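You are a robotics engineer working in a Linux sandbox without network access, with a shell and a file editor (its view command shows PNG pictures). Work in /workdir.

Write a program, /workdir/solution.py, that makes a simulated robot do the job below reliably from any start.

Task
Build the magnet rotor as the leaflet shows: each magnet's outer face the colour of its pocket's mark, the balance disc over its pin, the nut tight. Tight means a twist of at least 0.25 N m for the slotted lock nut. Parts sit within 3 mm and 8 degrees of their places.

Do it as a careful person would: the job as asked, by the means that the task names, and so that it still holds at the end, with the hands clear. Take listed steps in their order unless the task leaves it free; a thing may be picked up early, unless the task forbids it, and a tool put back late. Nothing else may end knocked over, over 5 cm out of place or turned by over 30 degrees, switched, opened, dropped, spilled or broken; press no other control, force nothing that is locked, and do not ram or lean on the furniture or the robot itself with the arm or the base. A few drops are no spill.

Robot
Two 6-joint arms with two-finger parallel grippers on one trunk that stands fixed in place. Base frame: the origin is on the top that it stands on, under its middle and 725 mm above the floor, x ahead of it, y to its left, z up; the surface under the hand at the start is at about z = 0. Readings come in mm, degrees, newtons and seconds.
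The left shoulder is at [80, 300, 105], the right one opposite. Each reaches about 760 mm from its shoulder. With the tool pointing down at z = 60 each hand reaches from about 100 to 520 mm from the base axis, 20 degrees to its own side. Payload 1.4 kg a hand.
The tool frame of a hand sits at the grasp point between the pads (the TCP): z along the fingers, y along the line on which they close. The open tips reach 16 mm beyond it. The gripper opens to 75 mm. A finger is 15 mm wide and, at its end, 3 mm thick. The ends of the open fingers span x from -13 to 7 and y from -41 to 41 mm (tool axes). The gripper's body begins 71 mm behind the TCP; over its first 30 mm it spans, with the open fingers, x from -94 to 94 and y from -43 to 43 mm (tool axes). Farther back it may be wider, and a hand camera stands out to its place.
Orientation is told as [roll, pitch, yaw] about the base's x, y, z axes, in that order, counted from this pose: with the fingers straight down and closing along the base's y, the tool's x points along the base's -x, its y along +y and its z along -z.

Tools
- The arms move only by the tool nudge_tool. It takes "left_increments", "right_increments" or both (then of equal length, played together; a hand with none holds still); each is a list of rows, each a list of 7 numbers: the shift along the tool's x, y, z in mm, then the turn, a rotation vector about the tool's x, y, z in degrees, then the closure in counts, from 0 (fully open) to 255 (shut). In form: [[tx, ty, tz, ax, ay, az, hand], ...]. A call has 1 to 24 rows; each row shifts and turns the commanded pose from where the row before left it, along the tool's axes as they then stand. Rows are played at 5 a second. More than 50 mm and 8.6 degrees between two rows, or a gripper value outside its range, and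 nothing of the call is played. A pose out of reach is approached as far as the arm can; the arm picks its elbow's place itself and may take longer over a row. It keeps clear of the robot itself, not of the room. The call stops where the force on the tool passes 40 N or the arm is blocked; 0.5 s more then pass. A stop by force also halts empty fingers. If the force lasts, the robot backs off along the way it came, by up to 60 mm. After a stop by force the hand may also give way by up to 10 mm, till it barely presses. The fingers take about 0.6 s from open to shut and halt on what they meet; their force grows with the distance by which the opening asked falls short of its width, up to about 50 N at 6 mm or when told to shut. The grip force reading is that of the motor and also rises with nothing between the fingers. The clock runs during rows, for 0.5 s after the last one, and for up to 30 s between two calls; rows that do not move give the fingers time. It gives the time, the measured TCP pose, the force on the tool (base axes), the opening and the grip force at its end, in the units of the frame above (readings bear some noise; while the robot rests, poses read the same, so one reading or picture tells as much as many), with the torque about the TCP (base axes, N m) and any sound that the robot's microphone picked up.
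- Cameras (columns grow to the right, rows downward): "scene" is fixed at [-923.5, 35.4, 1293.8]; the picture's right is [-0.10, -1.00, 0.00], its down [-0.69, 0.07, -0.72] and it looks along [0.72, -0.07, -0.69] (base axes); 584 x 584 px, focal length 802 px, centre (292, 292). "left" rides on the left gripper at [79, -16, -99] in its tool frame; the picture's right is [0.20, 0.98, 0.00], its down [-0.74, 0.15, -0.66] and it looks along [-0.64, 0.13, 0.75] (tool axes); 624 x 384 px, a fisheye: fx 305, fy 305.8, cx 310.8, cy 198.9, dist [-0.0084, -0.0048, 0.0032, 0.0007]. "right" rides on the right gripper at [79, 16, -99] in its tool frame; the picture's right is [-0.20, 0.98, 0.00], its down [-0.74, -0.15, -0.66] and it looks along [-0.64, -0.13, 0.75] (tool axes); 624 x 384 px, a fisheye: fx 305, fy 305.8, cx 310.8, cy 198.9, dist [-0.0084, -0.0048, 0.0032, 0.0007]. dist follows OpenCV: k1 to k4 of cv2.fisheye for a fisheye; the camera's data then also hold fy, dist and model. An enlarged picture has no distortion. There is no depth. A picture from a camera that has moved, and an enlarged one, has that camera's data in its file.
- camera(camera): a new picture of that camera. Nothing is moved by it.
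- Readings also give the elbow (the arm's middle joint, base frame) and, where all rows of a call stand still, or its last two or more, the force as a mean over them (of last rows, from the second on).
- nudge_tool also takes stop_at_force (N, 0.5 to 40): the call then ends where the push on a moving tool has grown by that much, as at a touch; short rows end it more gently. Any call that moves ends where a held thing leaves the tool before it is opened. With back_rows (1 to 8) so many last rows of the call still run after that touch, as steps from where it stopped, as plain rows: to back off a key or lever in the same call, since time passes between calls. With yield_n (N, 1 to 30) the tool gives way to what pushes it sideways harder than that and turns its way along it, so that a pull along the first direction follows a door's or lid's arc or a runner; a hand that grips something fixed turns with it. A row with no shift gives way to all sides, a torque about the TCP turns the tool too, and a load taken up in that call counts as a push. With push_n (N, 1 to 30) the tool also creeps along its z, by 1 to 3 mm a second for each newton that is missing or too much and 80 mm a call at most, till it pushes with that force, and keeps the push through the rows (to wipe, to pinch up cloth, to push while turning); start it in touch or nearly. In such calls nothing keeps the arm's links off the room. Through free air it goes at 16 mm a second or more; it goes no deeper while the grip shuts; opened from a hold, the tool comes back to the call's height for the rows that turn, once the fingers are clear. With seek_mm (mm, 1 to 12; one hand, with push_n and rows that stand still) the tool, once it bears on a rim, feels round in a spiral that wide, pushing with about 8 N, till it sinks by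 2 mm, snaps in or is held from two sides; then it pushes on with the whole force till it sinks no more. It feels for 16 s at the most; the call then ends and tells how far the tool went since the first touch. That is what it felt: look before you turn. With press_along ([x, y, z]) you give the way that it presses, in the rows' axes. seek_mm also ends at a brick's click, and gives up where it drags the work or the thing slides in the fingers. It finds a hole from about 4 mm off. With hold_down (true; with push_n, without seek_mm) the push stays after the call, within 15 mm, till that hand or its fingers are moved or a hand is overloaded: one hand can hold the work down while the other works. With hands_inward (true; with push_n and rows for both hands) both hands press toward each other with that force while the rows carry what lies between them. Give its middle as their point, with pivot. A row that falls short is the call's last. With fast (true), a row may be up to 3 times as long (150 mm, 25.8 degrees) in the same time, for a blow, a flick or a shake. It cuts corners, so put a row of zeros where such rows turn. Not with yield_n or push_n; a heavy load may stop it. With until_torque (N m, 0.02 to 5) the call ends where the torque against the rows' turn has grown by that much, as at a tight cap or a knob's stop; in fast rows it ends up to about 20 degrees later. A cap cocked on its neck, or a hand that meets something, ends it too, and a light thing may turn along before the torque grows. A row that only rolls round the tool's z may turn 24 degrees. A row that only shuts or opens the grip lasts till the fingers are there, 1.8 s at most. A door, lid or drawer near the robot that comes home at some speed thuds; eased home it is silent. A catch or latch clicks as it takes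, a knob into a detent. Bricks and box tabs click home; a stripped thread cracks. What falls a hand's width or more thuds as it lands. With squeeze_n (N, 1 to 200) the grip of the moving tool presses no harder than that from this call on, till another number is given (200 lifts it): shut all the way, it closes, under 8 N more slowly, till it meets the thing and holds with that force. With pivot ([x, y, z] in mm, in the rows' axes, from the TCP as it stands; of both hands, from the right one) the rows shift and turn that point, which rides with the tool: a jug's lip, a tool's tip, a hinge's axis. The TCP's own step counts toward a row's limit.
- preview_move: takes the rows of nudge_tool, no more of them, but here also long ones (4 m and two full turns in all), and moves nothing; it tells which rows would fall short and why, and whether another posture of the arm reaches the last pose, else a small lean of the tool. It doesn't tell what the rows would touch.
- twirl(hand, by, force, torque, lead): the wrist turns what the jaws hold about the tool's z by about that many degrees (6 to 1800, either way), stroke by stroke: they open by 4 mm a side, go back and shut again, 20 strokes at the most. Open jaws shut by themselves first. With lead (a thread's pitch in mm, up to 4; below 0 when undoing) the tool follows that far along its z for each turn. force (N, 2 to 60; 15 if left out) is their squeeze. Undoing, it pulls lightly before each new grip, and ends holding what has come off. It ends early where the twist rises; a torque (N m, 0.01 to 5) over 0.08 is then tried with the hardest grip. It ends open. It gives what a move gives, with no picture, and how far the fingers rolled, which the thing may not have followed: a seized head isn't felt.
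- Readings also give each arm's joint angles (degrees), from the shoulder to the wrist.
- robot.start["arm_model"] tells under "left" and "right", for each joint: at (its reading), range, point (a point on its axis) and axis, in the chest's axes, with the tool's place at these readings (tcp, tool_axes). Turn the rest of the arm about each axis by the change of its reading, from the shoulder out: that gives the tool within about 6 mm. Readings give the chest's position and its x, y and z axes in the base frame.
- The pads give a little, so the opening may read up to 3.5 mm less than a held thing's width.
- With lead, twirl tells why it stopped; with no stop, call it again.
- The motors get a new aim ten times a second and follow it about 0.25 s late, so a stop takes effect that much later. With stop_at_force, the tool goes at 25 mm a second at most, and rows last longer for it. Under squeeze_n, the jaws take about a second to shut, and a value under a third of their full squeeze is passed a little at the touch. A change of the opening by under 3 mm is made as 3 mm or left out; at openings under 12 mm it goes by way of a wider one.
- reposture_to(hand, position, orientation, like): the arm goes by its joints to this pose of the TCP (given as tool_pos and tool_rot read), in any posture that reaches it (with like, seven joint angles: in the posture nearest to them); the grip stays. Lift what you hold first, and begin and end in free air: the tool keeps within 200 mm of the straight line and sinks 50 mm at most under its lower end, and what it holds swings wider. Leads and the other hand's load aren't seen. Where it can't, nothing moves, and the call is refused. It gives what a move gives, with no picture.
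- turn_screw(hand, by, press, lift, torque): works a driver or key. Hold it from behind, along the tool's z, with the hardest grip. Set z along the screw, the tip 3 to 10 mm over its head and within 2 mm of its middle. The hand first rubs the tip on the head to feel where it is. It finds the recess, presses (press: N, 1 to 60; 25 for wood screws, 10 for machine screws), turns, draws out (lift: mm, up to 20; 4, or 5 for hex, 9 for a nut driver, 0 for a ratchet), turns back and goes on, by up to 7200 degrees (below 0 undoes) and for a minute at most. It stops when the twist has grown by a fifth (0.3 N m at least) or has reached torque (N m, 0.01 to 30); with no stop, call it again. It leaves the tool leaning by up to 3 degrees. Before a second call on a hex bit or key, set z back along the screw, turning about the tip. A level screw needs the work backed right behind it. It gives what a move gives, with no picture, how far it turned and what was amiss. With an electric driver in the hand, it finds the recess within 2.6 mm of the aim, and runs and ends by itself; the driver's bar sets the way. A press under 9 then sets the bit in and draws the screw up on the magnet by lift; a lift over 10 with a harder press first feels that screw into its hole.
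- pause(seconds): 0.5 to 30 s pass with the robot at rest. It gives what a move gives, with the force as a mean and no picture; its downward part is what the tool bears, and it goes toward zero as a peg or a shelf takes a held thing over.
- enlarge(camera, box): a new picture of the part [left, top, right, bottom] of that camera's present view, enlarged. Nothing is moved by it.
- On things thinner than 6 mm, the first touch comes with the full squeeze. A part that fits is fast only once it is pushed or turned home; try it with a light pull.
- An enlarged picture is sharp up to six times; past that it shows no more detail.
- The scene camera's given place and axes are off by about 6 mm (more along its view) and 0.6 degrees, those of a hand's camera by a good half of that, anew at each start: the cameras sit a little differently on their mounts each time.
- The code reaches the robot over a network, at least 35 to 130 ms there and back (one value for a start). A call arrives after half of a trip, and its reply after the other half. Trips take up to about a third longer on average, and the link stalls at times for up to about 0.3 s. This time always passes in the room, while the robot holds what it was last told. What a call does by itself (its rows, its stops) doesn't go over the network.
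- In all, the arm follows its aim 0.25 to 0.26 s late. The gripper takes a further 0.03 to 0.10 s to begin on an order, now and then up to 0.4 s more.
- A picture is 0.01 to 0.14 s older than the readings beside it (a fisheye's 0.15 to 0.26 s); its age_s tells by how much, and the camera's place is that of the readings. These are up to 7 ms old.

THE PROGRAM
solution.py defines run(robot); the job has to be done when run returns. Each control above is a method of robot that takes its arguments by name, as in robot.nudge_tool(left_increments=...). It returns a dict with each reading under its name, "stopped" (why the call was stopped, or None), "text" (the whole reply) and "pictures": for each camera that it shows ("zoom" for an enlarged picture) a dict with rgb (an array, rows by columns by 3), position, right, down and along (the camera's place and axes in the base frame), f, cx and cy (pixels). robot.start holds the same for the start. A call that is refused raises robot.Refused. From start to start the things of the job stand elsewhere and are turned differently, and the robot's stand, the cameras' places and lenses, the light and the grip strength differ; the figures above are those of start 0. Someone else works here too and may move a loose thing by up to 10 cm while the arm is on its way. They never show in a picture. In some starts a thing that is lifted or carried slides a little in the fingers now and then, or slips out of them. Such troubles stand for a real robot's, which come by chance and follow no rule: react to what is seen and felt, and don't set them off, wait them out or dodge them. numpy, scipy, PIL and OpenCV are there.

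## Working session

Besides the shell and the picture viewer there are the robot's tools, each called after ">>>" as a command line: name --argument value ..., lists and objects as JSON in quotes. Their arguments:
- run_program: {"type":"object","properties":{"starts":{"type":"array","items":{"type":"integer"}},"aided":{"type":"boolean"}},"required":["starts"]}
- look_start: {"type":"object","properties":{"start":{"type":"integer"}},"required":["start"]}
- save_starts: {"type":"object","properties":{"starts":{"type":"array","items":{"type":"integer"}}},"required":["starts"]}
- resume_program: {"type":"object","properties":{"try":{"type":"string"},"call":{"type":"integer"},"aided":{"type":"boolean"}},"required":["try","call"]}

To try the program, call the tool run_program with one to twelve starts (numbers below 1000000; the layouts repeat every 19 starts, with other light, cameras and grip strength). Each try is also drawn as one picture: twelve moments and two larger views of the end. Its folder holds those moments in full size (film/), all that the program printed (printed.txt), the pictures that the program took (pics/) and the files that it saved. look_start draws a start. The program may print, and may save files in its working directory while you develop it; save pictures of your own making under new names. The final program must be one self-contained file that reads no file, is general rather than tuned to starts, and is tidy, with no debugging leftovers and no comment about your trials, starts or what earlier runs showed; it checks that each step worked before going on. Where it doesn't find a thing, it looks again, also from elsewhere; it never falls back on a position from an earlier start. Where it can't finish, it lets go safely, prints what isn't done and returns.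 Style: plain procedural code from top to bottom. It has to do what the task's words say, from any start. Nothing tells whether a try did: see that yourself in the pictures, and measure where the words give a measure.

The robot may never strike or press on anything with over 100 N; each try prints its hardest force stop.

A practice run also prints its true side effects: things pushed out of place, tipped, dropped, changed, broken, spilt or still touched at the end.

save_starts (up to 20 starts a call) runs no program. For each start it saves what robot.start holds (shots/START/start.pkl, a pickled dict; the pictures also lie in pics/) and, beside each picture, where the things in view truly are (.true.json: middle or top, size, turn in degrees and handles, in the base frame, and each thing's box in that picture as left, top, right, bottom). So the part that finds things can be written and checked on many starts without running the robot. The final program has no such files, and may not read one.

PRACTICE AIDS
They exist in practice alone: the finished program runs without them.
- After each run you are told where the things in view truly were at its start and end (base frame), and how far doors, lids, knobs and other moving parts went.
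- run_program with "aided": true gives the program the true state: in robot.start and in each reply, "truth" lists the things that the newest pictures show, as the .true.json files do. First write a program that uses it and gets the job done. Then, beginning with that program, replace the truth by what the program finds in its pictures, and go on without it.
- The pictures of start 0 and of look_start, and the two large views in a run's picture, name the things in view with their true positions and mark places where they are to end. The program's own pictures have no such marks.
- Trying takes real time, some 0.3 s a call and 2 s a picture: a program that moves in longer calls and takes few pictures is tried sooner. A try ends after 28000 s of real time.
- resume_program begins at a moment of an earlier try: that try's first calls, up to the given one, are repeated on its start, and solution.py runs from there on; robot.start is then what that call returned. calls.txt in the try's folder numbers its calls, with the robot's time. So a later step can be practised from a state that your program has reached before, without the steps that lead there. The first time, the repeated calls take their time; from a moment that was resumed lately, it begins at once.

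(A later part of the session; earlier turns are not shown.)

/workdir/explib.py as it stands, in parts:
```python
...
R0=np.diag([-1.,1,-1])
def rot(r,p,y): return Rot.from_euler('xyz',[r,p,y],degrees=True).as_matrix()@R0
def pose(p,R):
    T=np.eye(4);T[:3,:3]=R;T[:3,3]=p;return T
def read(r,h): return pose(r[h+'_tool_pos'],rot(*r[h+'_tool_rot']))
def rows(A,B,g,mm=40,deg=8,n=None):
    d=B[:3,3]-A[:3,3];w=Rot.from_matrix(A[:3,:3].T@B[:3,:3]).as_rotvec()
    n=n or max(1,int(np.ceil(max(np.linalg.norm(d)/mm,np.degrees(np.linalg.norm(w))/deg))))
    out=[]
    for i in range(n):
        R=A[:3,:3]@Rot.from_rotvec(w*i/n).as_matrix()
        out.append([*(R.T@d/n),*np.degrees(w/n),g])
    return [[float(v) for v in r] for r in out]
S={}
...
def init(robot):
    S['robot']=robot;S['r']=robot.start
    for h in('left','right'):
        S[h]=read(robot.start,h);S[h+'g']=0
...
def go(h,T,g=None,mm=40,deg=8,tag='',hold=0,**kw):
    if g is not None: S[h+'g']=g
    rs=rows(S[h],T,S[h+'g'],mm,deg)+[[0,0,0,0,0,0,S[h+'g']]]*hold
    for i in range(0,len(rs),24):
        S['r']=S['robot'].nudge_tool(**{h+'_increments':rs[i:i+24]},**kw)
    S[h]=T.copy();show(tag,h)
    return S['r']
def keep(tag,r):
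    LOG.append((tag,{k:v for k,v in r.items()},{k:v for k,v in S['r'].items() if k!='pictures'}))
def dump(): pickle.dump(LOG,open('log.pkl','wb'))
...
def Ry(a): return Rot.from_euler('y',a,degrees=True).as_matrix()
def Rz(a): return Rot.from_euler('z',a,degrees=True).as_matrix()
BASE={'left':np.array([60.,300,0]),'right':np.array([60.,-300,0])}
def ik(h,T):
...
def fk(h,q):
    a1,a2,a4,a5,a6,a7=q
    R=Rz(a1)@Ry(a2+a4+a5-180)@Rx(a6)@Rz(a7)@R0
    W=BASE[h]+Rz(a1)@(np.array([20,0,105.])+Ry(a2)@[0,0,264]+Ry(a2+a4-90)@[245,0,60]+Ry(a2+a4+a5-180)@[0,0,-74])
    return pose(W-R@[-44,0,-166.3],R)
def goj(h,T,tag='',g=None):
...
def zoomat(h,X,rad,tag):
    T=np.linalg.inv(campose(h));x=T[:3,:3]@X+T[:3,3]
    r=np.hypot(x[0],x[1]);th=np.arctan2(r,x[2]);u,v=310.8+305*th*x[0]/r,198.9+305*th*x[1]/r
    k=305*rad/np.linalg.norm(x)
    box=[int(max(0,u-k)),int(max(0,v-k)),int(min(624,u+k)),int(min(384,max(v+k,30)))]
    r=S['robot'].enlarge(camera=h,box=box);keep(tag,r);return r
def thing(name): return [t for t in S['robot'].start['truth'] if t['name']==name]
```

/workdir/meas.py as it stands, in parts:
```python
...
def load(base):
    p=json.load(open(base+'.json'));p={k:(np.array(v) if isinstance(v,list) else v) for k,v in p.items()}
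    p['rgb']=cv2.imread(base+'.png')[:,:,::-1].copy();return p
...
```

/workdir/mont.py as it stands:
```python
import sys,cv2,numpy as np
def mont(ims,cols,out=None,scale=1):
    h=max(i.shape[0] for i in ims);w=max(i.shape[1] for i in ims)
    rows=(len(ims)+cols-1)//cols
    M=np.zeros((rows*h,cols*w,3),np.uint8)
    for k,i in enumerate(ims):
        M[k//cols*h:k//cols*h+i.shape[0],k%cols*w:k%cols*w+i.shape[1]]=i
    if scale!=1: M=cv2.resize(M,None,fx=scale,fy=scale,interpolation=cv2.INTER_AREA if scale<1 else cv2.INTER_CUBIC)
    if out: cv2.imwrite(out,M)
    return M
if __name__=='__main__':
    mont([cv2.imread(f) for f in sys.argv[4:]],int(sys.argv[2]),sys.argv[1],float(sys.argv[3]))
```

View /workdir/tmp/a.png

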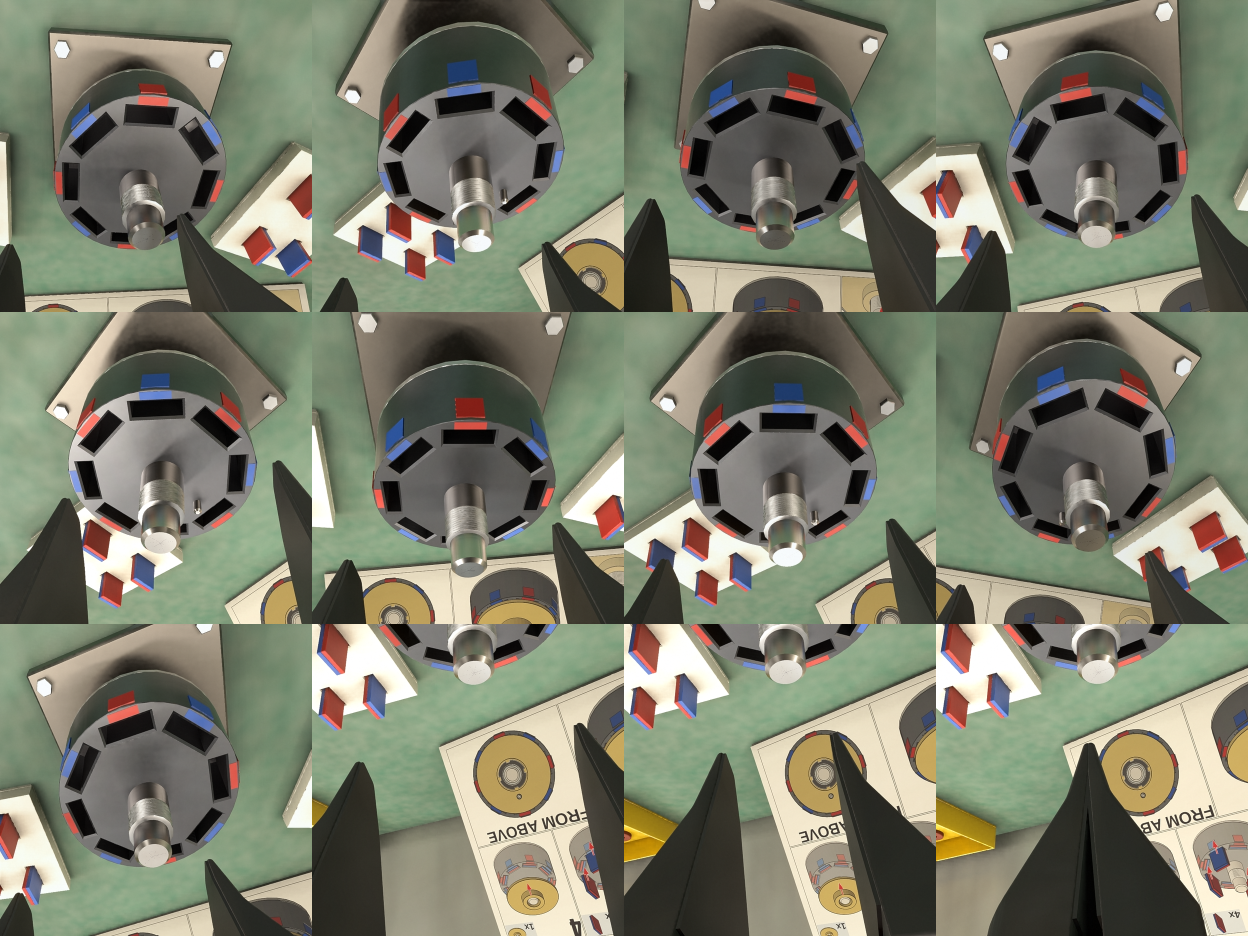

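```bash
cd /workdir
cat > vis0.py <<'EOF'
import cv2, numpy as np
from scipy.spatial.transform import Rotation as Rot
from explib import Rx,Ry,Rz,pose,R0,read
inv=np.linalg.inv
def ap(T,P): return np.asarray(P)@T[:3,:3].T+T[:3,3]
def view(p):
    v=dict(p);v['T']=pose(p['position'],np.array([p['right'],p['down'],p['along']]).T)
    u,_,w=np.linalg.svd(v['T'][:3,:3]);v['T'][:3,:3]=u@w
    im=cv2.GaussianBlur(p['rgb'].astype(np.float32),(0,0),1.0)
    s=im.sum(2)+30;r,g,b=im[...,0],im[...,1],im[...,2]
    v['F']=np.dstack([np.log(s)*.25,(r-g)/s,(b-r)/s,(2*g-r-b)/s])
    return v
def proj(v,P):
    c=(np.asarray(P)-v['T'][:3,3])@v['T'][:3,:3]
    return np.stack([v['cx']-.5+v['f']*c[...,0]/c[...,2],v['cy']-.5+v['f']*c[...,1]/c[...,2]],-1)
def samp(img,uv):
    uv=uv.astype(np.float32)
    return cv2.remap(img,uv[...,0],uv[...,1],cv2.INTER_LINEAR,borderMode=cv2.BORDER_REPLICATE)
RED,BLUE,DARK,ANY=[0,1,0,0],[0,0,1,0],[-1,0,0,0],[0,0,0,0]
def poly(C,w,step=2.5,tag=0,sides=None):
    C=np.asarray(C,float);m=C.mean(0);n=np.cross(C[1]-C[0],C[2]-C[1]);n/=np.linalg.norm(n);out=[]
    for i in range(len(C)) if sides is None else sides:
        a,b=C[i],C[(i+1)%len(C)];L=np.linalg.norm(b-a);k=max(2,int(L/step));t=(b-a)/L
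        for s in (np.arange(k)+1)/(k+1): out.append([*(a+(b-a)*s),*t,*np.cross(n,t),*n,*w,tag+i])
    return np.array(out)
def circ(r,z,w,n,tag=0):
    a=np.arange(n)*2*np.pi/n;c,s,o=np.cos(a),np.sin(a),np.zeros(n)
    return np.column_stack([r*c,r*s,o+z,-s,c,o,-c,-s,o,o,o,o+1,np.tile(w,(n,1)),o+tag])
def moved(E,T):
    E=E.copy();E[:,:3]=ap(T,E[:,:3])
    for k in(3,6,9):E[:,k:k+3]=E[:,k:k+3]@T[:3,:3].T
    return E
def delta(x): return pose(x[:3],Rot.from_rotvec(x[3:]).as_matrix())
def measure(v,T,E,rad):
    W=moved(E,T);P=W[:,:3];eye=v['T'][:3,3]-P;dist=np.linalg.norm(eye,axis=1)
    uv=proj(v,P);t=proj(v,P+W[:,3:6]*.1)-uv;n=np.column_stack([-t[:,1],t[:,0]])/(np.linalg.norm(t,axis=1)[:,None]+1e-9)
    n*=np.sign(((proj(v,P+W[:,6:9]*.1)-uv)*n).sum(1))[:,None]
    H,Wd=v['F'].shape[:2]
    ok=((eye*W[:,9:12]).sum(1)>.2*dist)&(uv[:,0]>3)&(uv[:,1]>3)&(uv[:,0]<Wd-4)&(uv[:,1]<H-4)
    px=v['f']/np.median((P-v['T'][:3,3])@v['T'][:3,2]);R=max(3,int(rad*px))
    s=np.arange(-R-1,R+2)
    prof=samp(v['F'],uv[:,None]+n[:,None]*s[None,:,None]);g=prof[:,2:]-prof[:,:-2]
    w=E[:,12:16];sc=np.where(w.any(1)[:,None],(g*w[:,None]).sum(2),np.linalg.norm(g,axis=2))
    k=np.argmax(np.minimum(sc,.08+.2*(sc-.08))*(1-.5*(s[1:-1]/R)**2),1);i=np.arange(len(k))
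    for _ in range(2):
        k=np.clip(k,1,2*R-1);k=k+(sc[i,k+1]>sc[i,k])*1-(sc[i,k-1]>sc[i,k])*1
    edge=(k>0)&(k<2*R);k=np.clip(k,1,2*R-1)
    a,b,c=sc[i,k-1],sc[i,k],sc[i,k+1]
    off=k-R+np.clip(.5*(a-c)/np.minimum(a-2*b+c,-1e-9),-1,1)
    return uv,n,off,ok,edge&(b>.025),px
def fit(v,T,E,radii=(5,3,2,1.2,.8,.8),sig=(30,30,30,.15,.15,.3),dbg=None):
    T0=T.copy();sig=np.array(sig)
    for rad in radii:
        uv,n,off,ok,good,px=measure(v,T,E,rad);m=ok&good
        tgt=(uv+n*off[:,None])[m];P=E[m,:3];nn=n[m]
        for it in range(4):
            u0=proj(v,ap(T,P));r=((tgt-u0)*nn).sum(1)/px
            J=np.column_stack([((proj(v,ap(T@delta(d),P))-u0)*nn).sum(1)/px/1e-4 for d in np.eye(6)*1e-4])
            c=rad*(.5 if it<2 else .3);w=1/(1+(r/c)**2)**2/(c*2)**2
            D=inv(T0)@T;x=np.r_[D[:3,3],Rot.from_matrix(D[:3,:3]).as_rotvec()]
            T=T@delta(np.linalg.solve(J.T@(J*w[:,None])+np.diag(sig**-2.),J.T@(w*r)-x/sig**2))
    uv,n,off,ok,good,px=measure(v,T,E,1.0)
    if dbg is not None: dbg.update(uv=uv,n=n,off=off/px,ok=ok,good=good,px=px)
    return T,(ok&good&(np.abs(off)<.5*px)).sum()/max(1,ok.sum())
def core_model(r0=50.3,r1=54.3,hw=8,sr=55.4,s0=-2,s1=-14,pr=44.8,pa=5.5,pb=14.3,top=52.5,tr=8.5,mz=0.2):
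    E=[circ(55,0,ANY,60,20),circ(tr,top,ANY,20,21)]
    for k in range(8):
        w=BLUE if k%2 else RED
        e=np.vstack([poly([[r0,-hw,mz],[r1,-hw,mz],[r1,hw,mz],[r0,hw,mz]],w,tag=0),
          poly([[sr,-hw,s1],[sr,hw,s1],[sr,hw,s0],[sr,-hw,s0]],w,tag=4),
          poly([[pr-pa,-pb,0],[pr+pa,-pb,0],[pr+pa,pb,0],[pr-pa,pb,0]],DARK,4,tag=8)])
        E.append(moved(e,pose([0,0,0],Rz(45*k))))
    return np.vstack(E)
def coarse_core(v,c,span=30):
    a=np.radians(np.arange(8)*45);g=np.arange(-span,span+1,2.5)
    px=v['f']/np.linalg.norm(c-v['T'][:3,3])
    F=cv2.GaussianBlur(np.clip(v['F'][...,:3],[-9,0,0],[9,.2,.2]).astype(np.float32),(0,0),2*px)
    X,Y=np.meshgrid(g,g);C=np.stack([X.ravel(),Y.ravel(),0*X.ravel()],1)+c;best=(-9,)
    for yaw in range(0,90,5):
        b=a+np.radians(yaw);d=np.column_stack([np.cos(b),np.sin(b),0*b])
        f=samp(F,proj(v,C[:,None]+52.5*d));f2=samp(F,proj(v,C[:,None]+45*d));f3=samp(F,proj(v,C[:,None]+33*d))
        s=np.sqrt(f[:,0::2,1]).sum(1)+np.sqrt(f[:,1::2,2]).sum(1)+(f3[...,0]-f2[...,0]).sum(1)
        if s.max()>best[0]:best=(s.max(),pose(C[s.argmax()],Rz(yaw)))
    return best[1]
def draw(v,T,E,dbg=None,s=1):
    im=cv2.resize(v['rgb'][:,:,::-1],None,fx=s,fy=s,interpolation=cv2.INTER_CUBIC)
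    uv,n,off,ok,good,px=measure(v,T,E,1.)
    for p,o,g,f in zip(uv,ok,good,off):
        if o: cv2.circle(im,tuple(int(x) for x in np.round((p+.5)*s-.5)),1,(0,255,0) if g and abs(f)<.5*px else (255,0,255),-1)
    return im
EOF
cat > t1.py <<'EOF'
from vis0 import *
import pickle,sys
from mont import mont
np.set_printoptions(precision=2,suppress=True,linewidth=170)
E=core_model();ims=[];res={}
for st,c in((0,[332,-163]),(14,[332,163]),(4,[368,-198])):
  L=pickle.load(open(f'runs/005_start{st}/log.pkl','rb'))
  for t,r,rd in L:
    if not t.startswith('core'):continue
    v=view(r['pictures']['zoom']);d={}
    T,q=fit(v,coarse_core(v,np.array([*c,98.5])),E,dbg=d)
    e=Rot.from_matrix(T[:3,:3]).as_euler('zyx',degrees=True);e[0]=(e[0]+22)%45-22
    if len(ims)%3==0:print(st,round(q,2),T[:3,3]-[*c,98.5],e[::-1],rd[t[4:]+'_joint angles'])
    ims.append(draw(v,T,E))
    for tag in set(E[:,16]):
        m=d['ok']&d['good']&(E[:,16]==tag);res.setdefault(tag,[]).extend(d['off'][m])
for k,x in sorted(res.items()):print(k,len(x),np.percentile(x,[10,50,90]))
mont(ims[:4],2,'tmp/a.png')
EOF
time python3 t1.py
```

```text
0 0.69 [ 3.36  6.14 -4.3 ] [ 1.78  0.49 -2.87] [23.3, 10.3, 0.0, 78.4, 85.3, 86.5, -33.1]
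0 0.72 [ 3.43  5.41 -5.21] [ 1.62  0.4  -2.77] [27.3, 2.7, 0.0, 83.7, 85.4, 88.2, -14.4]
0 0.65 [ 5.62  2.31 -3.97] [ 2.28  0.37 -2.86] [31.9, -7.8, 0.0, 90.7, 81.5, 95.3, 20.7]
0 0.67 [ 4.03  4.68 -3.23] [ 2.56  0.72 -2.5 ] [34.7, -15.5, 0.0, 103.7, 69.2, 91.9, 4.7]
0 0.63 [ 4.14  3.21 -2.82] [ 2.64  0.37 -2.58] [35.5, -10.7, 0.0, 96.4, 75.7, 98.9, 26.3]
0 0.63 [ 6.    1.04 -4.41] [ 2.04  0.46 -3.06] [28.0, -6.7, 0.0, 92.3, 83.5, 94.7, 26.5]
0 0.63 [ 6.48  2.65 -2.89] [ 2.57  0.36 -2.62] [30.3, -14.4, 0.0, 100.5, 74.2, 99.1, 24.7]
0 0.59 [ 3.54  6.75 -1.98] [ 2.09  0.24 -2.64] [20.0, 2.5, 0.0, 82.2, 80.6, 82.5, -28.2]
14 0.7 [-0.88 -2.3  -1.73] [-2.26  0.9   2.9 ] [32.6, 0.6, 0.0, 88.1, 84.3, 96.9, 46.9]
14 0.58 [-1.95 -4.62 -1.01] [-2.48  1.    2.4 ] [37.7, -12.0, 0.0, 98.7, 74.6, 104.2, 36.7]
14 0.62 [-3.05 -4.37 -1.91] [-2.13  0.98  2.92] [30.2, 4.8, 0.0, 79.2, 84.8, 92.1, 11.7]
14 0.59 [-1.6  -3.   -1.81] [-1.69  1.07  2.94] [26.5, -4.9, 0.0, 89.4, 81.5, 94.2, 17.8]
14 0.59 [-0.02 -3.22 -0.56] [-2.28  0.74  2.38] [36.4, -13.1, 0.0, 101.1, 77.3, 108.7, 51.7]
14 0.58 [-1.65 -4.74 -1.84] [-2.64  1.05  2.58] [36.9, -9.1, 0.0, 98.9, 69.6, 102.4, 30.3]
14 0.65 [ 0.68 -1.81 -1.95] [-1.76  0.77  3.29] [29.7, -5.8, 0.0, 91.2, 85.7, 98.5, 48.8]
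4 0.7 [ 2.07 -2.81 -3.76] [-1.18  1.39  1.69] [23.8, -8.6, 0.0, 93.1, 74.0, 102.2, 28.4]
4 0.75 [ 2.17  0.03 -2.83] [-0.26  1.49  2.14] [22.0, 8.5, 0.0, 80.2, 86.0, 91.6, 24.5]
4 0.73 [-0.24 -1.14 -3.73] [-0.31  1.53  2.14] [15.1, 9.6, 0.0, 73.9, 85.3, 88.2, -11.5]
4 0.7 [ 1.18  2.37 -4.56] [-0.5   1.24  2.72] [18.7, -0.5, 0.0, 84.8, 81.4, 86.1, -17.7]
4 0.55 [ 0.11  4.12 -1.98] [0.03 0.63 2.27] [9.2, -9.2, 0.0, 98.1, 76.2, 71.5, -50.9]
4 0.56 [ 0.81  1.93 -3.17] [-0.57  1.03  2.08] [8.8, -4.9, 0.0, 95.4, 69.1, 77.7, -29.7]
4 0.57 [-1.58  3.79 -3.86] [-0.25  1.33  2.15] [15.8, -1.4, 0.0, 87.5, 85.0, 81.7, -48.0]
0.0 905 [-0.54 -0.25  0.03]
1.0 2568 [-0.58 -0.21 -0.01]
2.0 946 [-0.57 -0.21  0.09]
3.0 2658 [-0.52 -0.23  0.01]
4.0 11 [-0.42 -0.13  0.41]
5.0 382 [-0.17  0.19  0.62]
6.0 930 [-0.36  0.07  0.49]
7.0 487 [-0.34  0.08  0.63]
8.0 647 [-0.52 -0.15  0.21]
9.0 2594 [-0.09  0.08  0.5 ]
10.0 757 [-0.43 -0.17  0.16]
11.0 2582 [-0.28 -0.03  0.5 ]
20.0 3026 [-0.54 -0.05  0.27]
21.0 1125 [-0.09  0.19  0.54]
real	0m15.610s
user	0m15.139s
sys	0m0.443s
```

View /workdir/tmp/a.png

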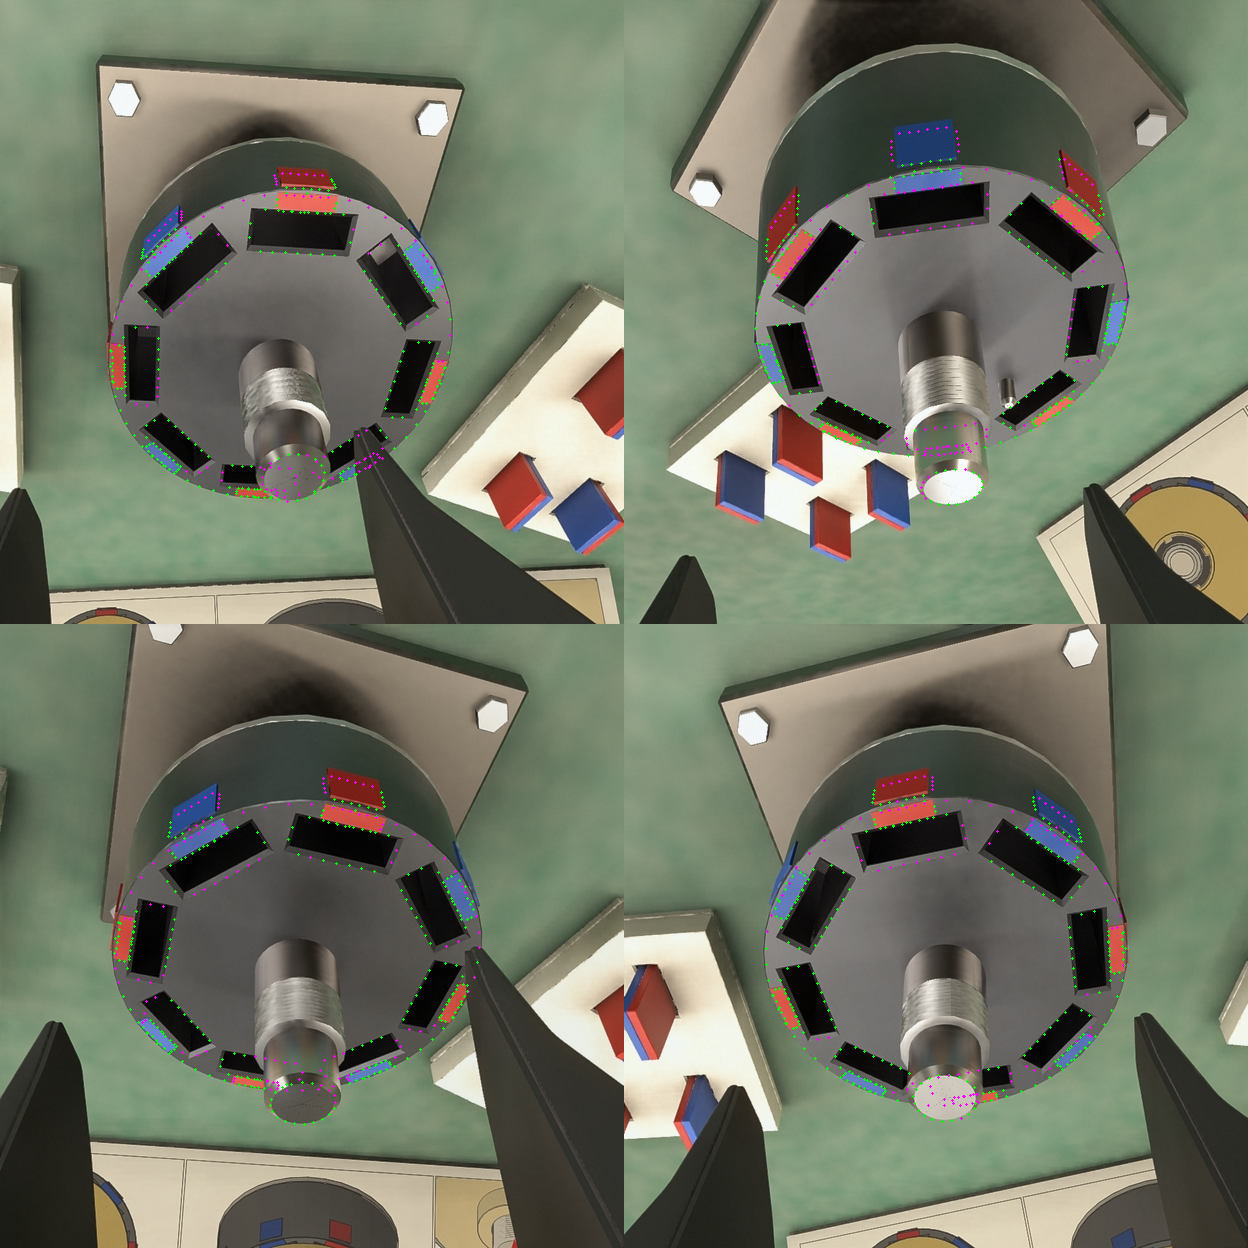

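```bash
cd /workdir; cat > bundle.py <<'EOF'
from vis0 import *
np.set_printoptions(precision=2,suppress=True,linewidth=170)
def bundle(V,Ts,mk,par,free,sel=lambda E:np.ones(len(E),bool),rads=(2,1.2,.8,.6),sig=(30,30,30,.15,.15,.3),meas=None):
    meas=meas or measure
    for rad in rads:
        E=mk(**par);s=sel(E);E=E[s];dE=[mk(**{**par,k:par[k]+1e-4})[s] for k in free]
        H=np.eye(len(free))*.05;g=np.zeros(len(free))
        for i,v in enumerate(V):
            Ts[i]=fit(v,Ts[i],E,radii=(rad,),sig=sig)[0];T=Ts[i]
            uv,n,off,ok,good,px=meas(v,T,E,rad);m=ok&good;r=off[m]/px;n=n[m];u0=uv[m]
            A=np.column_stack([((proj(v,ap(T@delta(d),E[m,:3]))-u0)*n).sum(1)/px/1e-4 for d in np.eye(6)*1e-4])
            B=np.column_stack([((proj(v,ap(T,e[m,:3]))-u0)*n).sum(1)/px/1e-4 for e in dE])
            w=1/(1+(r/(rad*.5))**2)**2
            AA=inv(A.T@(A*w[:,None])+np.diag(np.array(sig)**-2.)*.01);AB=A.T@(B*w[:,None])
            H+=B.T@(B*w[:,None])-AB.T@AA@AB;g+=B.T@(w*r)-AB.T@AA@(A.T@(w*r))
        for k,d in zip(free,np.linalg.solve(H,g)):par[k]+=d
        print(rad,{k:round(float(x),2) for k,x in par.items()})
    return par
EOF
cat > t2.py <<'EOF'
from bundle import *
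import pickle
def mk(r0,r1,hw,sr,s0,s1,sw,pr,pa,pb,top,tr,mz,R):
    E=[circ(R,0,ANY,60,20),circ(tr,top,ANY,20,21)]
    for k in range(8):
        w=BLUE if k%2 else RED
        e=np.vstack([poly([[r0,-hw,mz],[r1,-hw,mz],[r1,hw,mz],[r0,hw,mz]],w,tag=0),
          poly([[sr,-sw,s1],[sr,sw,s1],[sr,sw,s0],[sr,-sw,s0]],w,tag=4),
          poly([[pr-pa,-pb,0],[pr+pa,-pb,0],[pr+pa,pb,0],[pr-pa,pb,0]],DARK,4,tag=8)])
        E.append(moved(e,pose([0,0,0],Rz(45*k))))
    return np.vstack(E)
par=dict(r0=50.2,r1=54.4,hw=8.1,sr=55.4,s0=-2,s1=-17.1,sw=8,pr=44.8,pa=5.5,pb=14.3,top=53,tr=8.5,mz=0.2,R=55)
V=[];Ts=[];M=[]
E=mk(**par)
for st,c in((0,[332,-163]),(14,[332,163]),(4,[368,-198])):
  for t,r,rd in pickle.load(open(f'runs/005_start{st}/log.pkl','rb')):
    if not t.startswith('core'):continue
    v=view(r['pictures']['zoom']);V.append(v);Ts.append(fit(v,coarse_core(v,np.array([*c,96])),E)[0]);M.append((st,c,t[4:],rd))
par=bundle(V,Ts,mk,par,['r0','r1','hw','sr','s0','s1','sw','top','tr','mz'],sel=lambda E:(E[:,16]<8)|(E[:,16]>11),rads=(2,2,1.2,1,.8,.6))
E=mk(**par);res={}
for v,T in zip(V,Ts):
    uv,n,off,ok,good,px=measure(v,T,E,1.5);W=moved(E,T);eye=v['T'][:3,3]-W[:,:3];eye/=np.linalg.norm(eye,axis=1)[:,None]
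    f=np.round((eye*W[:,6:9]).sum(1)/.35)
    for j in np.nonzero(ok&good)[0]: res.setdefault((E[j,16],f[j] if E[j,16]>7 else 0),[]).append(off[j]/px)
for k,x in sorted(res.items()):print(*k,len(x),np.percentile(x,[10,30,50,70,90]))
pickle.dump([(m,v['T'],T) for m,v,T in zip(M,V,Ts)],open('tmp/corefits.pkl','wb'))
# mean top texture
a=(np.arange(1100)+.5)/9-1100/18;X,Y=np.meshgrid(a,-a);P=np.stack([X,Y,0*X],-1)
st=[]
for v,T,m in zip(V,Ts,M):
    if m[0]!=0: continue
    y=np.degrees(np.arctan2(T[1,0],T[0,0]));st.append(samp(v['rgb'],proj(v,ap(T@pose([0,0,0],Rz(-round((y-45)/90)*90)),P))))
cv2.imwrite('tmp/a.png',np.median(st,0)[:,:,::-1])
EOF
time python3 t2.py
```

```text
2 {'r0': 49.78, 'r1': 54.33, 'hw': 8.21, 'sr': 55.42, 's0': -1.31, 's1': -16.93, 'sw': 7.5, 'pr': 44.8, 'pa': 5.5, 'pb': 14.3, 'top': 52.69, 'tr': 8.24, 'mz': 0.36, 'R': 55.0}
2 {'r0': 49.65, 'r1': 54.22, 'hw': 8.2, 'sr': 55.33, 's0': -1.01, 's1': -16.79, 'sw': 7.39, 'pr': 44.8, 'pa': 5.5, 'pb': 14.3, 'top': 52.64, 'tr': 8.16, 'mz': 0.5, 'R': 55.0}
1.2 {'r0': 49.59, 'r1': 54.15, 'hw': 8.19, 'sr': 55.28, 's0': -0.85, 's1': -16.65, 'sw': 7.36, 'pr': 44.8, 'pa': 5.5, 'pb': 14.3, 'top': 52.66, 'tr': 8.12, 'mz': 0.59, 'R': 55.0}
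1 {'r0': 49.56, 'r1': 54.13, 'hw': 8.19, 'sr': 55.26, 's0': -0.78, 's1': -16.59, 'sw': 7.35, 'pr': 44.8, 'pa': 5.5, 'pb': 14.3, 'top': 52.66, 'tr': 8.1, 'mz': 0.61, 'R': 55.0}
0.8 {'r0': 49.56, 'r1': 54.12, 'hw': 8.18, 'sr': 55.27, 's0': -0.72, 's1': -16.54, 'sw': 7.35, 'pr': 44.8, 'pa': 5.5, 'pb': 14.3, 'top': 52.67, 'tr': 8.1, 'mz': 0.62, 'R': 55.0}
0.6 {'r0': 49.56, 'r1': 54.11, 'hw': 8.18, 'sr': 55.29, 's0': -0.66, 's1': -16.49, 'sw': 7.34, 'pr': 44.8, 'pa': 5.5, 'pb': 14.3, 'top': 52.67, 'tr': 8.09, 'mz': 0.62, 'R': 55.0}
0.0 0 950 [-0.13 -0.04 -0.01  0.03  0.1 ]
1.0 0 2842 [-0.09 -0.03 -0.    0.03  0.1 ]
2.0 0 956 [-0.22 -0.07 -0.01  0.05  0.15]
3.0 0 2860 [-0.32 -0.07 -0.    0.06  0.17]
4.0 0 772 [-0.21 -0.11 -0.03  0.05  0.22]
5.0 0 949 [-0.43 -0.24 -0.1   0.04  0.2 ]
6.0 0 803 [-0.55 -0.3  -0.09  0.11  0.42]
7.0 0 943 [-0.28 -0.13 -0.06  0.06  0.24]
8.0 -2.0 137 [0.27 0.34 0.39 0.44 0.5 ]
8.0 -1.0 255 [0.   0.2  0.26 0.33 0.47]
8.0 -0.0 139 [-0.38 -0.29  0.03  0.85  1.16]
8.0 1.0 63 [-0.49 -0.42 -0.36  1.22  1.3 ]
8.0 2.0 25 [-0.47 -0.44 -0.41 -0.34  1.29]
9.0 -2.0 37 [1.19 1.24 1.26 1.28 1.3 ]
9.0 -1.0 446 [0.94 1.01 1.07 1.21 1.31]
9.0 -0.0 502 [0.48 0.57 0.65 0.75 0.9 ]
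9.0 1.0 600 [0.07 0.28 0.33 0.39 0.49]
9.0 2.0 469 [-0.25 -0.08 -0.02  0.05  0.17]
10.0 -2.0 145 [0.22 0.28 0.3  0.34 0.41]
10.0 -1.0 242 [-0.02  0.2   0.26  0.33  0.43]
10.0 -0.0 174 [-0.36 -0.32 -0.23  0.78  0.99]
10.0 1.0 81 [-0.56 -0.45 -0.38 -0.35  1.21]
10.0 2.0 96 [-0.55 -0.52 -0.46 -0.42 -0.38]
11.0 -2.0 802 [-0.07 -0.    0.03  0.08  0.18]
11.0 -1.0 629 [-0.05  0.03  0.16  0.27  0.42]
11.0 0.0 602 [0.36 0.51 0.59 0.65 0.82]
11.0 1.0 621 [0.91 1.   1.07 1.14 1.2 ]
11.0 2.0 101 [1.13 1.2  1.25 1.27 1.3 ]
20.0 -2.0 165 [-0.93 -0.11 -0.04  0.09  0.29]
20.0 -1.0 969 [-0.76 -0.28 -0.11  0.08  0.28]
20.0 0.0 723 [-0.46 -0.07  0.03  0.14  0.47]
20.0 1.0 796 [-0.16 -0.04  0.02  0.12  0.45]
20.0 2.0 1029 [-0.23 -0.06 -0.01  0.03  0.1 ]
21.0 -3.0 2 [-0.13 -0.11 -0.09 -0.07 -0.05]
21.0 -2.0 285 [-0.11 -0.05 -0.02  0.04  0.2 ]
21.0 -1.0 170 [-0.07 -0.04  0.    0.05  0.16]
21.0 0.0 166 [-0.17 -0.03 -0.    0.02  0.1 ]
21.0 1.0 210 [-0.64 -0.27 -0.06  0.01  0.09]
21.0 2.0 339 [-0.13 -0.04 -0.    0.06  0.16]
21.0 3.0 6 [-0.08 -0.03  0.02  0.05  0.13][ WARN:0@23.889] global loadsave.cpp:1063 imwrite_ Unsupported depth image for selected encoder is fallbacked to CV_8U.

real	0m24.795s
user	0m23.065s
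sys	0m1.601s
```

View /workdir/tmp/a.png

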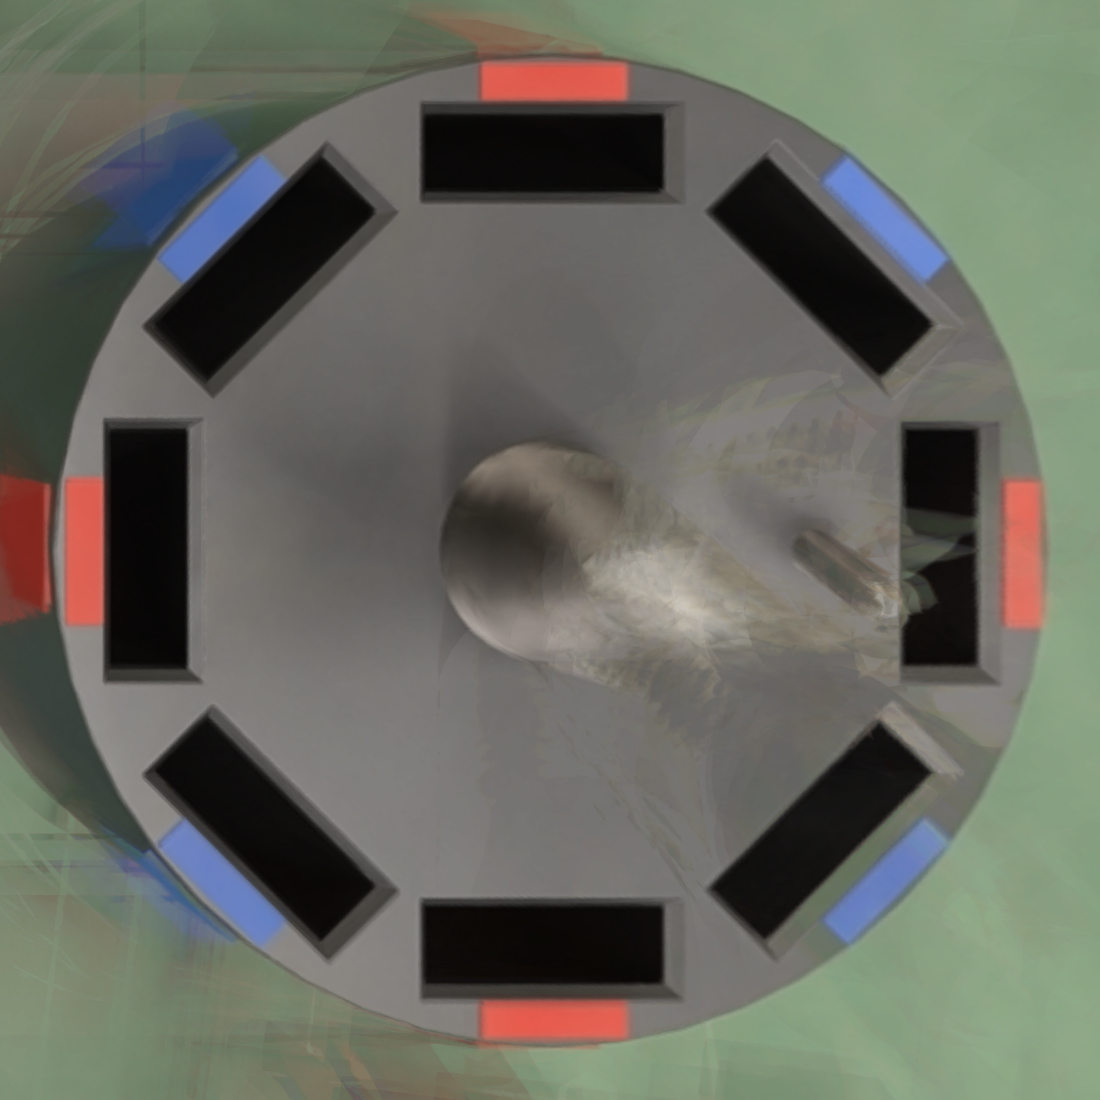

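```bash
cd /workdir; cat > t3.py <<'EOF'
# pose-error model: joint offsets + camera mount
from explib import *
from vis0 import inv,delta,ap
from scipy.optimize import least_squares
D=pickle.load(open('tmp/corefits.pkl','rb'))
for st in (0,14,4):
    d=[x for x in D if x[0][0]==st];h=d[0][0][2];c=d[0][0][1]
    Q=[];Tr=[];Tc=[];Obs=[]
    for m,Tcam,T in d:
        rd=read(m[3],h);Tr.append(rd);Tc.append(Tcam)
        y=np.degrees(np.arctan2(T[1,0],T[0,0]));C=pose([*c,98.4],Rz(round(y/45)*45))
        Obs.append(C@inv(T)@Tcam)   # true cam pose
    X=inv(Tr[0])@Tc[0];Tr=[t@inv(X) for t in Tc]
    if st==0: print(X)
    def ikk(T):
        R=T[:3,:3];W=T[:3,3]+R@[-44,0,-166.3]-BASE[h]
        a1=np.degrees(np.arctan2(W[1],W[0]))
        p,a6,a7=Rot.from_matrix(Rz(-a1)@R@R0).as_euler('YXZ',degrees=True)
        w=np.array([np.hypot(W[0],W[1])-20+74*np.sin(np.radians(p)),W[2]-105+74*np.cos(np.radians(p))])
        d=np.hypot(*w);L1,L2=264,np.hypot(245,60)
        a2=np.degrees(np.arctan2(w[0],w[1])-np.arccos((d*d+L1*L1-L2*L2)/(2*d*L1)))
        a4=np.degrees(np.arccos((d*d-L1*L1-L2*L2)/(2*L1*L2))+np.arctan2(60,245))
        return np.array([a1,a2,a4,p+180-a2-a4,a6,a7])
    Q=[ikk(t) for t in Tr]
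    def err(P,O):
        P=P@inv(X);O=O@inv(X)
        return np.r_[O[:3,3]-P[:3,3],np.degrees(Rot.from_matrix(O[:3,:3]@P[:3,:3].T).as_rotvec())]
    e=np.array([err(t,o) for t,o in zip(Tc,Obs)]);print(st,'raw mean',e.mean(0),'sd',e.std(0))
    r=np.r_[1,1,1,[np.pi/180]*3]
    mods={'tool':(6,lambda x,q:fk(h,q)@delta(x*r)@X),
      'base+tool':(12,lambda x,q:delta(x[6:]*r)@fk(h,q)@delta(x[:6]*r)@X),
      'joints':(6,lambda x,q:fk(h,q+x)@X),
      'joints+camt':(9,lambda x,q:fk(h,q+x[:6])@pose(x[6:],np.eye(3))@X),
      'joints+cam':(12,lambda x,q:fk(h,q+x[:6])@X@delta(x[6:]*r)),
      'joints+tool':(12,lambda x,q:fk(h,q+x[:6])@delta(x[6:]*r)@X)}
    for k,(n,f) in mods.items():
        s=least_squares(lambda x:np.r_[np.concatenate([err(f(x,q),o)*[1,1,1,3,3,3] for q,o in zip(Q,Obs)]),x*.1],np.zeros(n))
        e=np.array([err(f(s.x,q),o) for q,o in zip(Q,Obs)]);print('  ',k,s.x,'res',np.sqrt((e**2).mean(0)))
EOF
python3 t3.py
```

```text
[[ -0.2   -0.74  -0.64  79.03]
 [  0.98  -0.15  -0.13  15.97]
 [ -0.    -0.66   0.76 -99.63]
 [  0.     0.     0.     1.  ]]
0 raw mean [-2.61 -1.86  2.95 -2.16 -0.39  2.77] sd [1.3  0.88 0.9  0.28 0.23 0.16]
   tool [ 2.42 -0.49 -3.85  0.98  0.73 -3.21] res [0.52 0.82 0.59 0.48 0.75 0.18]
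   base+tool [ 1.48 -1.34 -4.22 -0.18  0.03 -2.53 -1.59 -7.32 -7.2  -1.69 -0.21  0.31] res [0.34 0.34 0.76 0.08 0.14 0.14]
   joints [ 1.22  0.04 -0.76  1.34 -1.63  2.05] res [0.89 1.35 0.72 0.13 0.12 0.17]
   joints+camt [ 1.15  0.18  0.31  0.13 -1.61  2.12  1.1   0.51 -5.59] res [0.27 0.42 0.54 0.13 0.11 0.17]
   joints+cam [ 1.1   0.14  0.31  0.12 -1.49  1.67 -0.61  2.83 -4.86  0.06  0.22 -0.47] res [0.26 0.4  0.53 0.13 0.08 0.17]
   joints+tool [ 1.1   0.14  0.31  0.12 -1.49  1.2   1.16 -0.3  -5.44  0.12  0.09 -0.97] res [0.26 0.4  0.53 0.13 0.08 0.17]
14 raw mean [ 1.42  0.71 -0.24  2.35 -0.98 -2.45] sd [0.52 1.23 0.5  0.24 0.31 0.35]
   tool [-1.28  1.37  0.63 -1.53 -0.02  3.03] res [0.37 0.55 0.51 0.72 0.81 0.22]
   base+tool [ -1.77   1.46   0.4    0.04   0.3    2.35   2.57   7.07 -10.77   1.69  -1.03  -0.2 ] res [0.37 0.45 0.8  0.12 0.18 0.3 ]
   joints [-1.29  0.32 -0.23  0.06  2.11 -1.79] res [0.49 1.21 0.51 0.2  0.25 0.25]
   joints+camt [-1.32 -0.1   0.51 -0.25  2.12 -1.76 -2.21 -0.05 -0.9 ] res [0.46 0.59 0.51 0.2  0.25 0.25]
   joints+cam [-1.23 -0.32  0.67 -0.45  1.89 -1.32  0.17  2.56  0.98  0.22 -0.08  0.65] res [0.41 0.55 0.51 0.18 0.15 0.24]
   joints+tool [-1.23 -0.32  0.67 -0.46  1.89 -1.16 -2.14  0.6  -0.64 -0.31  0.29  0.7 ] res [0.41 0.55 0.51 0.18 0.15 0.24]
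4 raw mean [-2.22  0.13  1.81  0.62 -1.22 -2.09] sd [0.56 1.11 0.51 0.44 0.3  0.25]
   tool [ 1.6   0.91 -2.38  0.4  -1.05  2.11] res [0.59 0.48 0.61 0.77 0.47 0.25]
   base+tool [ 1.63  0.63 -1.14  0.19  0.39  2.53  4.02 -0.96 -7.23  0.24 -1.66  0.37] res [0.55 0.49 1.   0.17 0.19 0.22]
   joints [ 0.09 -1.54  1.2  -1.01 -0.37 -2.16] res [1.12 1.03 0.93 0.17 0.22 0.23]
   joints+camt [ 0.4  -1.06  0.45 -0.74 -0.46 -2.48  2.56 -1.57  0.48] res [0.54 0.46 0.8  0.16 0.23 0.23]
   joints+cam [ 0.32 -1.23  0.58 -0.89 -0.29 -1.55  0.17 -1.82 -1.04  0.2  -0.73  0.51] res [0.55 0.47 0.84 0.11 0.18 0.23]
   joints+tool [ 0.32 -1.23  0.58 -0.9  -0.29 -1.02  2.66 -0.48  0.67  0.17  0.24  1.39] res [0.55 0.47 0.84 0.11 0.18 0.23]
```

```bash
cd /workdir
cat > exp.py <<'EOF'
def run(robot):
    init(robot);c=np.array(thing('rotor core')[0]['centre']);c[2]=100
    rng=np.random.default_rng(0);h='right'
    sc=robot.start['pictures']['scene']
    def szoom(X,k,tag):
        d=X-sc['position'];u=sc['cx']+sc['f']*(d@sc['right'])/(d@sc['along']);v=sc['cy']+sc['f']*(d@sc['down'])/(d@sc['along'])
        keep(tag,robot.enlarge(camera='scene',box=[int(u-k),int(v-k),int(u+k),int(v+k)]))
    def az(p): return np.degrees(np.arctan2(p[1]-BASE[h][1],p[0]-BASE[h][0]))
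    def high(p):
        d=(p-BASE[h])[:2];d=d*min(1,400/np.linalg.norm(d));return pose([*(BASE[h][:2]+d),230],Rz(az(p))@Ry(-30)@R0)
    go(h,pose([360,-400,130],rot(0,0,0)));szoom(np.array([370,-400,200]),130,'side');szoom(np.array([380,-400,155]),55,'side')
    go(h,pose([360,-400,130],rot(0,0,90)));szoom(np.array([370,-400,200]),130,'side');szoom(np.array([360,-400,155]),55,'side')
    szoom(c,55,'score')
    for name,k,rad in (('magnet holder',0,75),('slotted lock nut',0,30),('balance disc',0,60)):
        t=sorted(thing(name),key=lambda t:-t['centre'][0])[0];p=np.array(t['centre']);n=0
        goj(h,high(p))
        for tr in range(3000):
            yaw=az(p)+rng.uniform(-100,40 if 'disc' not in name else 0);lean=rng.uniform(0,30)
            T=pose(p+[0,0,rng.uniform(75,100)]-Rz(yaw)@[rng.uniform(0,40),rng.uniform(-20,20),0],Rz(yaw)@Ry(-lean)@R0)
            if ik(h,T) is None: continue
            goj(h,T);zoomat(h,p+[0,0,10 if 'hold' in name else 0],rad,name);n+=1
            if n==7: break
        goj(h,high(p))
    goj(h,high(c))
    T=pose(c+[-20,-20,75],Rz(az(c))@Ry(-20)@R0)
    goj(h,T)
    for it in range(3):
        C=T.copy()
        for k in range(5):
            U=C.copy();U[:3,3]+=Rz(az(c))@[0,[4,-4,4][it],10];U[:3,:3]=Rz([1,-1,1][it])@U[:3,:3]
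            rs=rows(S[h],U,0,n=1)+rows(U,U,0,n=1)+rows(U,C,0,n=4)
            S['r']=robot.nudge_tool(right_increments=rs);S[h]=C.copy()
            M=read(S['r'],h);e=M[:3,3]-T[:3,3];w=Rot.from_matrix(M[:3,:3]@T[:3,:3].T).as_rotvec()
            print(it,k,e,np.degrees(w))
            C[:3,3]-=e;C[:3,:3]=Rot.from_rotvec(-w).as_matrix()@C[:3,:3]
            if k>2: zoomat(h,c,70,'rep')
    dump()
EOF
cat explib.py exp.py > solution.py
```

```text
(no output)
```

>>> run_program --starts '[6]' --aided true

```text
start 6: the program crashed; ended at 88 s after 60 calls; force stops 0; side effects: none; picture: runs/006_start6/film.png
truly, at the start (base frame, mm): rotor magnet middle [118.0, -29.0, 27.0], turned -74.0 degrees; rotor magnet middle [180.0, -12.0, 27.0], turned 106.0 degrees; rotor magnet middle [131.0, -75.0, 27.0], turned -74.0 degrees; rotor magnet middle [193.0, -58.0, 27.0], turned -74.0 degrees; rotor magnet middle [392.0, -306.0, 27.0], turned 116.0 degrees; rotor magnet middle [449.0, -277.0, 27.0], turned -64.0 degrees; rotor magnet middle [414.0, -349.0, 27.0], turned -64.0 degrees; rotor magnet middle [471.0, -320.0, 27.0], turned 116.0 degrees; balance disc middle [150.0, 173.0, 9.0], turned 43.0 degrees; slotted lock nut middle [490.0, -414.0, 7.0], turned 98.0 degrees; magnet holder middle [431.0, -313.0, 10.0], turned -64.0 degrees; rotor core middle [297.0, -198.0, 84.0], turned -45.0 degrees; leaflet middle [444.0, -16.0, 133.0], turned -36.0 degrees; magnet holder middle [156.0, -43.0, 10.0], turned -74.0 degrees
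truly, at the end (base frame, mm): rotor magnet middle [118.0, -29.0, 27.0], turned -74.0 degrees; rotor magnet middle [180.0, -12.0, 27.0], turned 106.0 degrees; rotor magnet middle [131.0, -75.0, 27.0], turned -74.0 degrees; rotor magnet middle [193.0, -58.0, 27.0], turned -74.0 degrees; rotor magnet middle [392.0, -306.0, 27.0], turned 116.0 degrees; rotor magnet middle [449.0, -277.0, 27.0], turned -64.0 degrees; rotor magnet middle [414.0, -349.0, 27.0], turned -64.0 degrees; rotor magnet middle [471.0, -320.0, 27.0], turned 116.0 degrees; balance disc middle [150.0, 173.0, 9.0], turned 43.0 degrees; slotted lock nut middle [490.0, -414.0, 7.0], turned 98.0 degrees; magnet holder middle [156.0, -43.0, 10.0], turned -74.0 degrees; rotor core middle [297.0, -198.0, 84.0], turned -45.0 degrees; leaflet middle [444.0, -16.0, 133.0], turned -36.0 degrees; magnet holder middle [431.0, -313.0, 10.0], turned -64.0 degrees
 t 1.2 err [ 1.3  2.  -2.4] [0.  0.6 0. ] pos [ 361.3 -398.   127.6] F [5.8, -1.7, 2.6] M [0.05, 0.04, -0.06] w 75.1 0.1 q [-15.8, 19.8, 0.0, 80.8, 80.0, 90.1, -15.8] None
 t 4.5 err [ 0.2 -1.2 -1.5] [-0.1  0.3 -0.8] pos [ 360.2 -401.2  128.5] F [4.7, -2.4, 2.4] M [0.1, 0.06, -0.06] w 75.1 0.1 q [-10.7, 7.7, 0.0, 95.6, 77.0, 90.1, -99.8] None
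0 0 [-137.6   99.1  -34.5] [-11.41  10.08 -16.68]
Traceback (most recent call last):
  File "solution.py", line 109, in run
    S['r']=robot.nudge_tool(right_increments=rs);S[h]=C.copy()
           ~~~~~~~~~~~~~~~~^^^^^^^^^^^^^^^^^^^^^
Refused: row 1 steps farther than a row can; nothing moved
```

```bash
cd /workdir; python3 -c "
import pickle,cv2
from mont import mont
L=pickle.load(open('runs/006_start6/log.pkl','rb'))
ims=[list(r['pictures'].values())[0]['rgb'][:,:,::-1] for t,r,_ in L]
print([t for t,_,_ in L])
import numpy as np
mont([(255*(i/255.)**.6).astype(np.uint8) for i in ims[:4]],2,'tmp/a.png',1)
mont([ims[i] for i in (4,5,6,7,12,13,19,20,21)],3,'tmp/b.png',0.7)
"
```

```text
Traceback (most recent call last):
  File "<string>", line 4, in <module>
    L=pickle.load(open('runs/006_start6/log.pkl','rb'))
                  ~~~~^^^^^^^^^^^^^^^^^^^^^^^^^^^^^^^^
FileNotFoundError: [Errno 2] No such file or directory: 'runs/006_start6/log.pkl'
```

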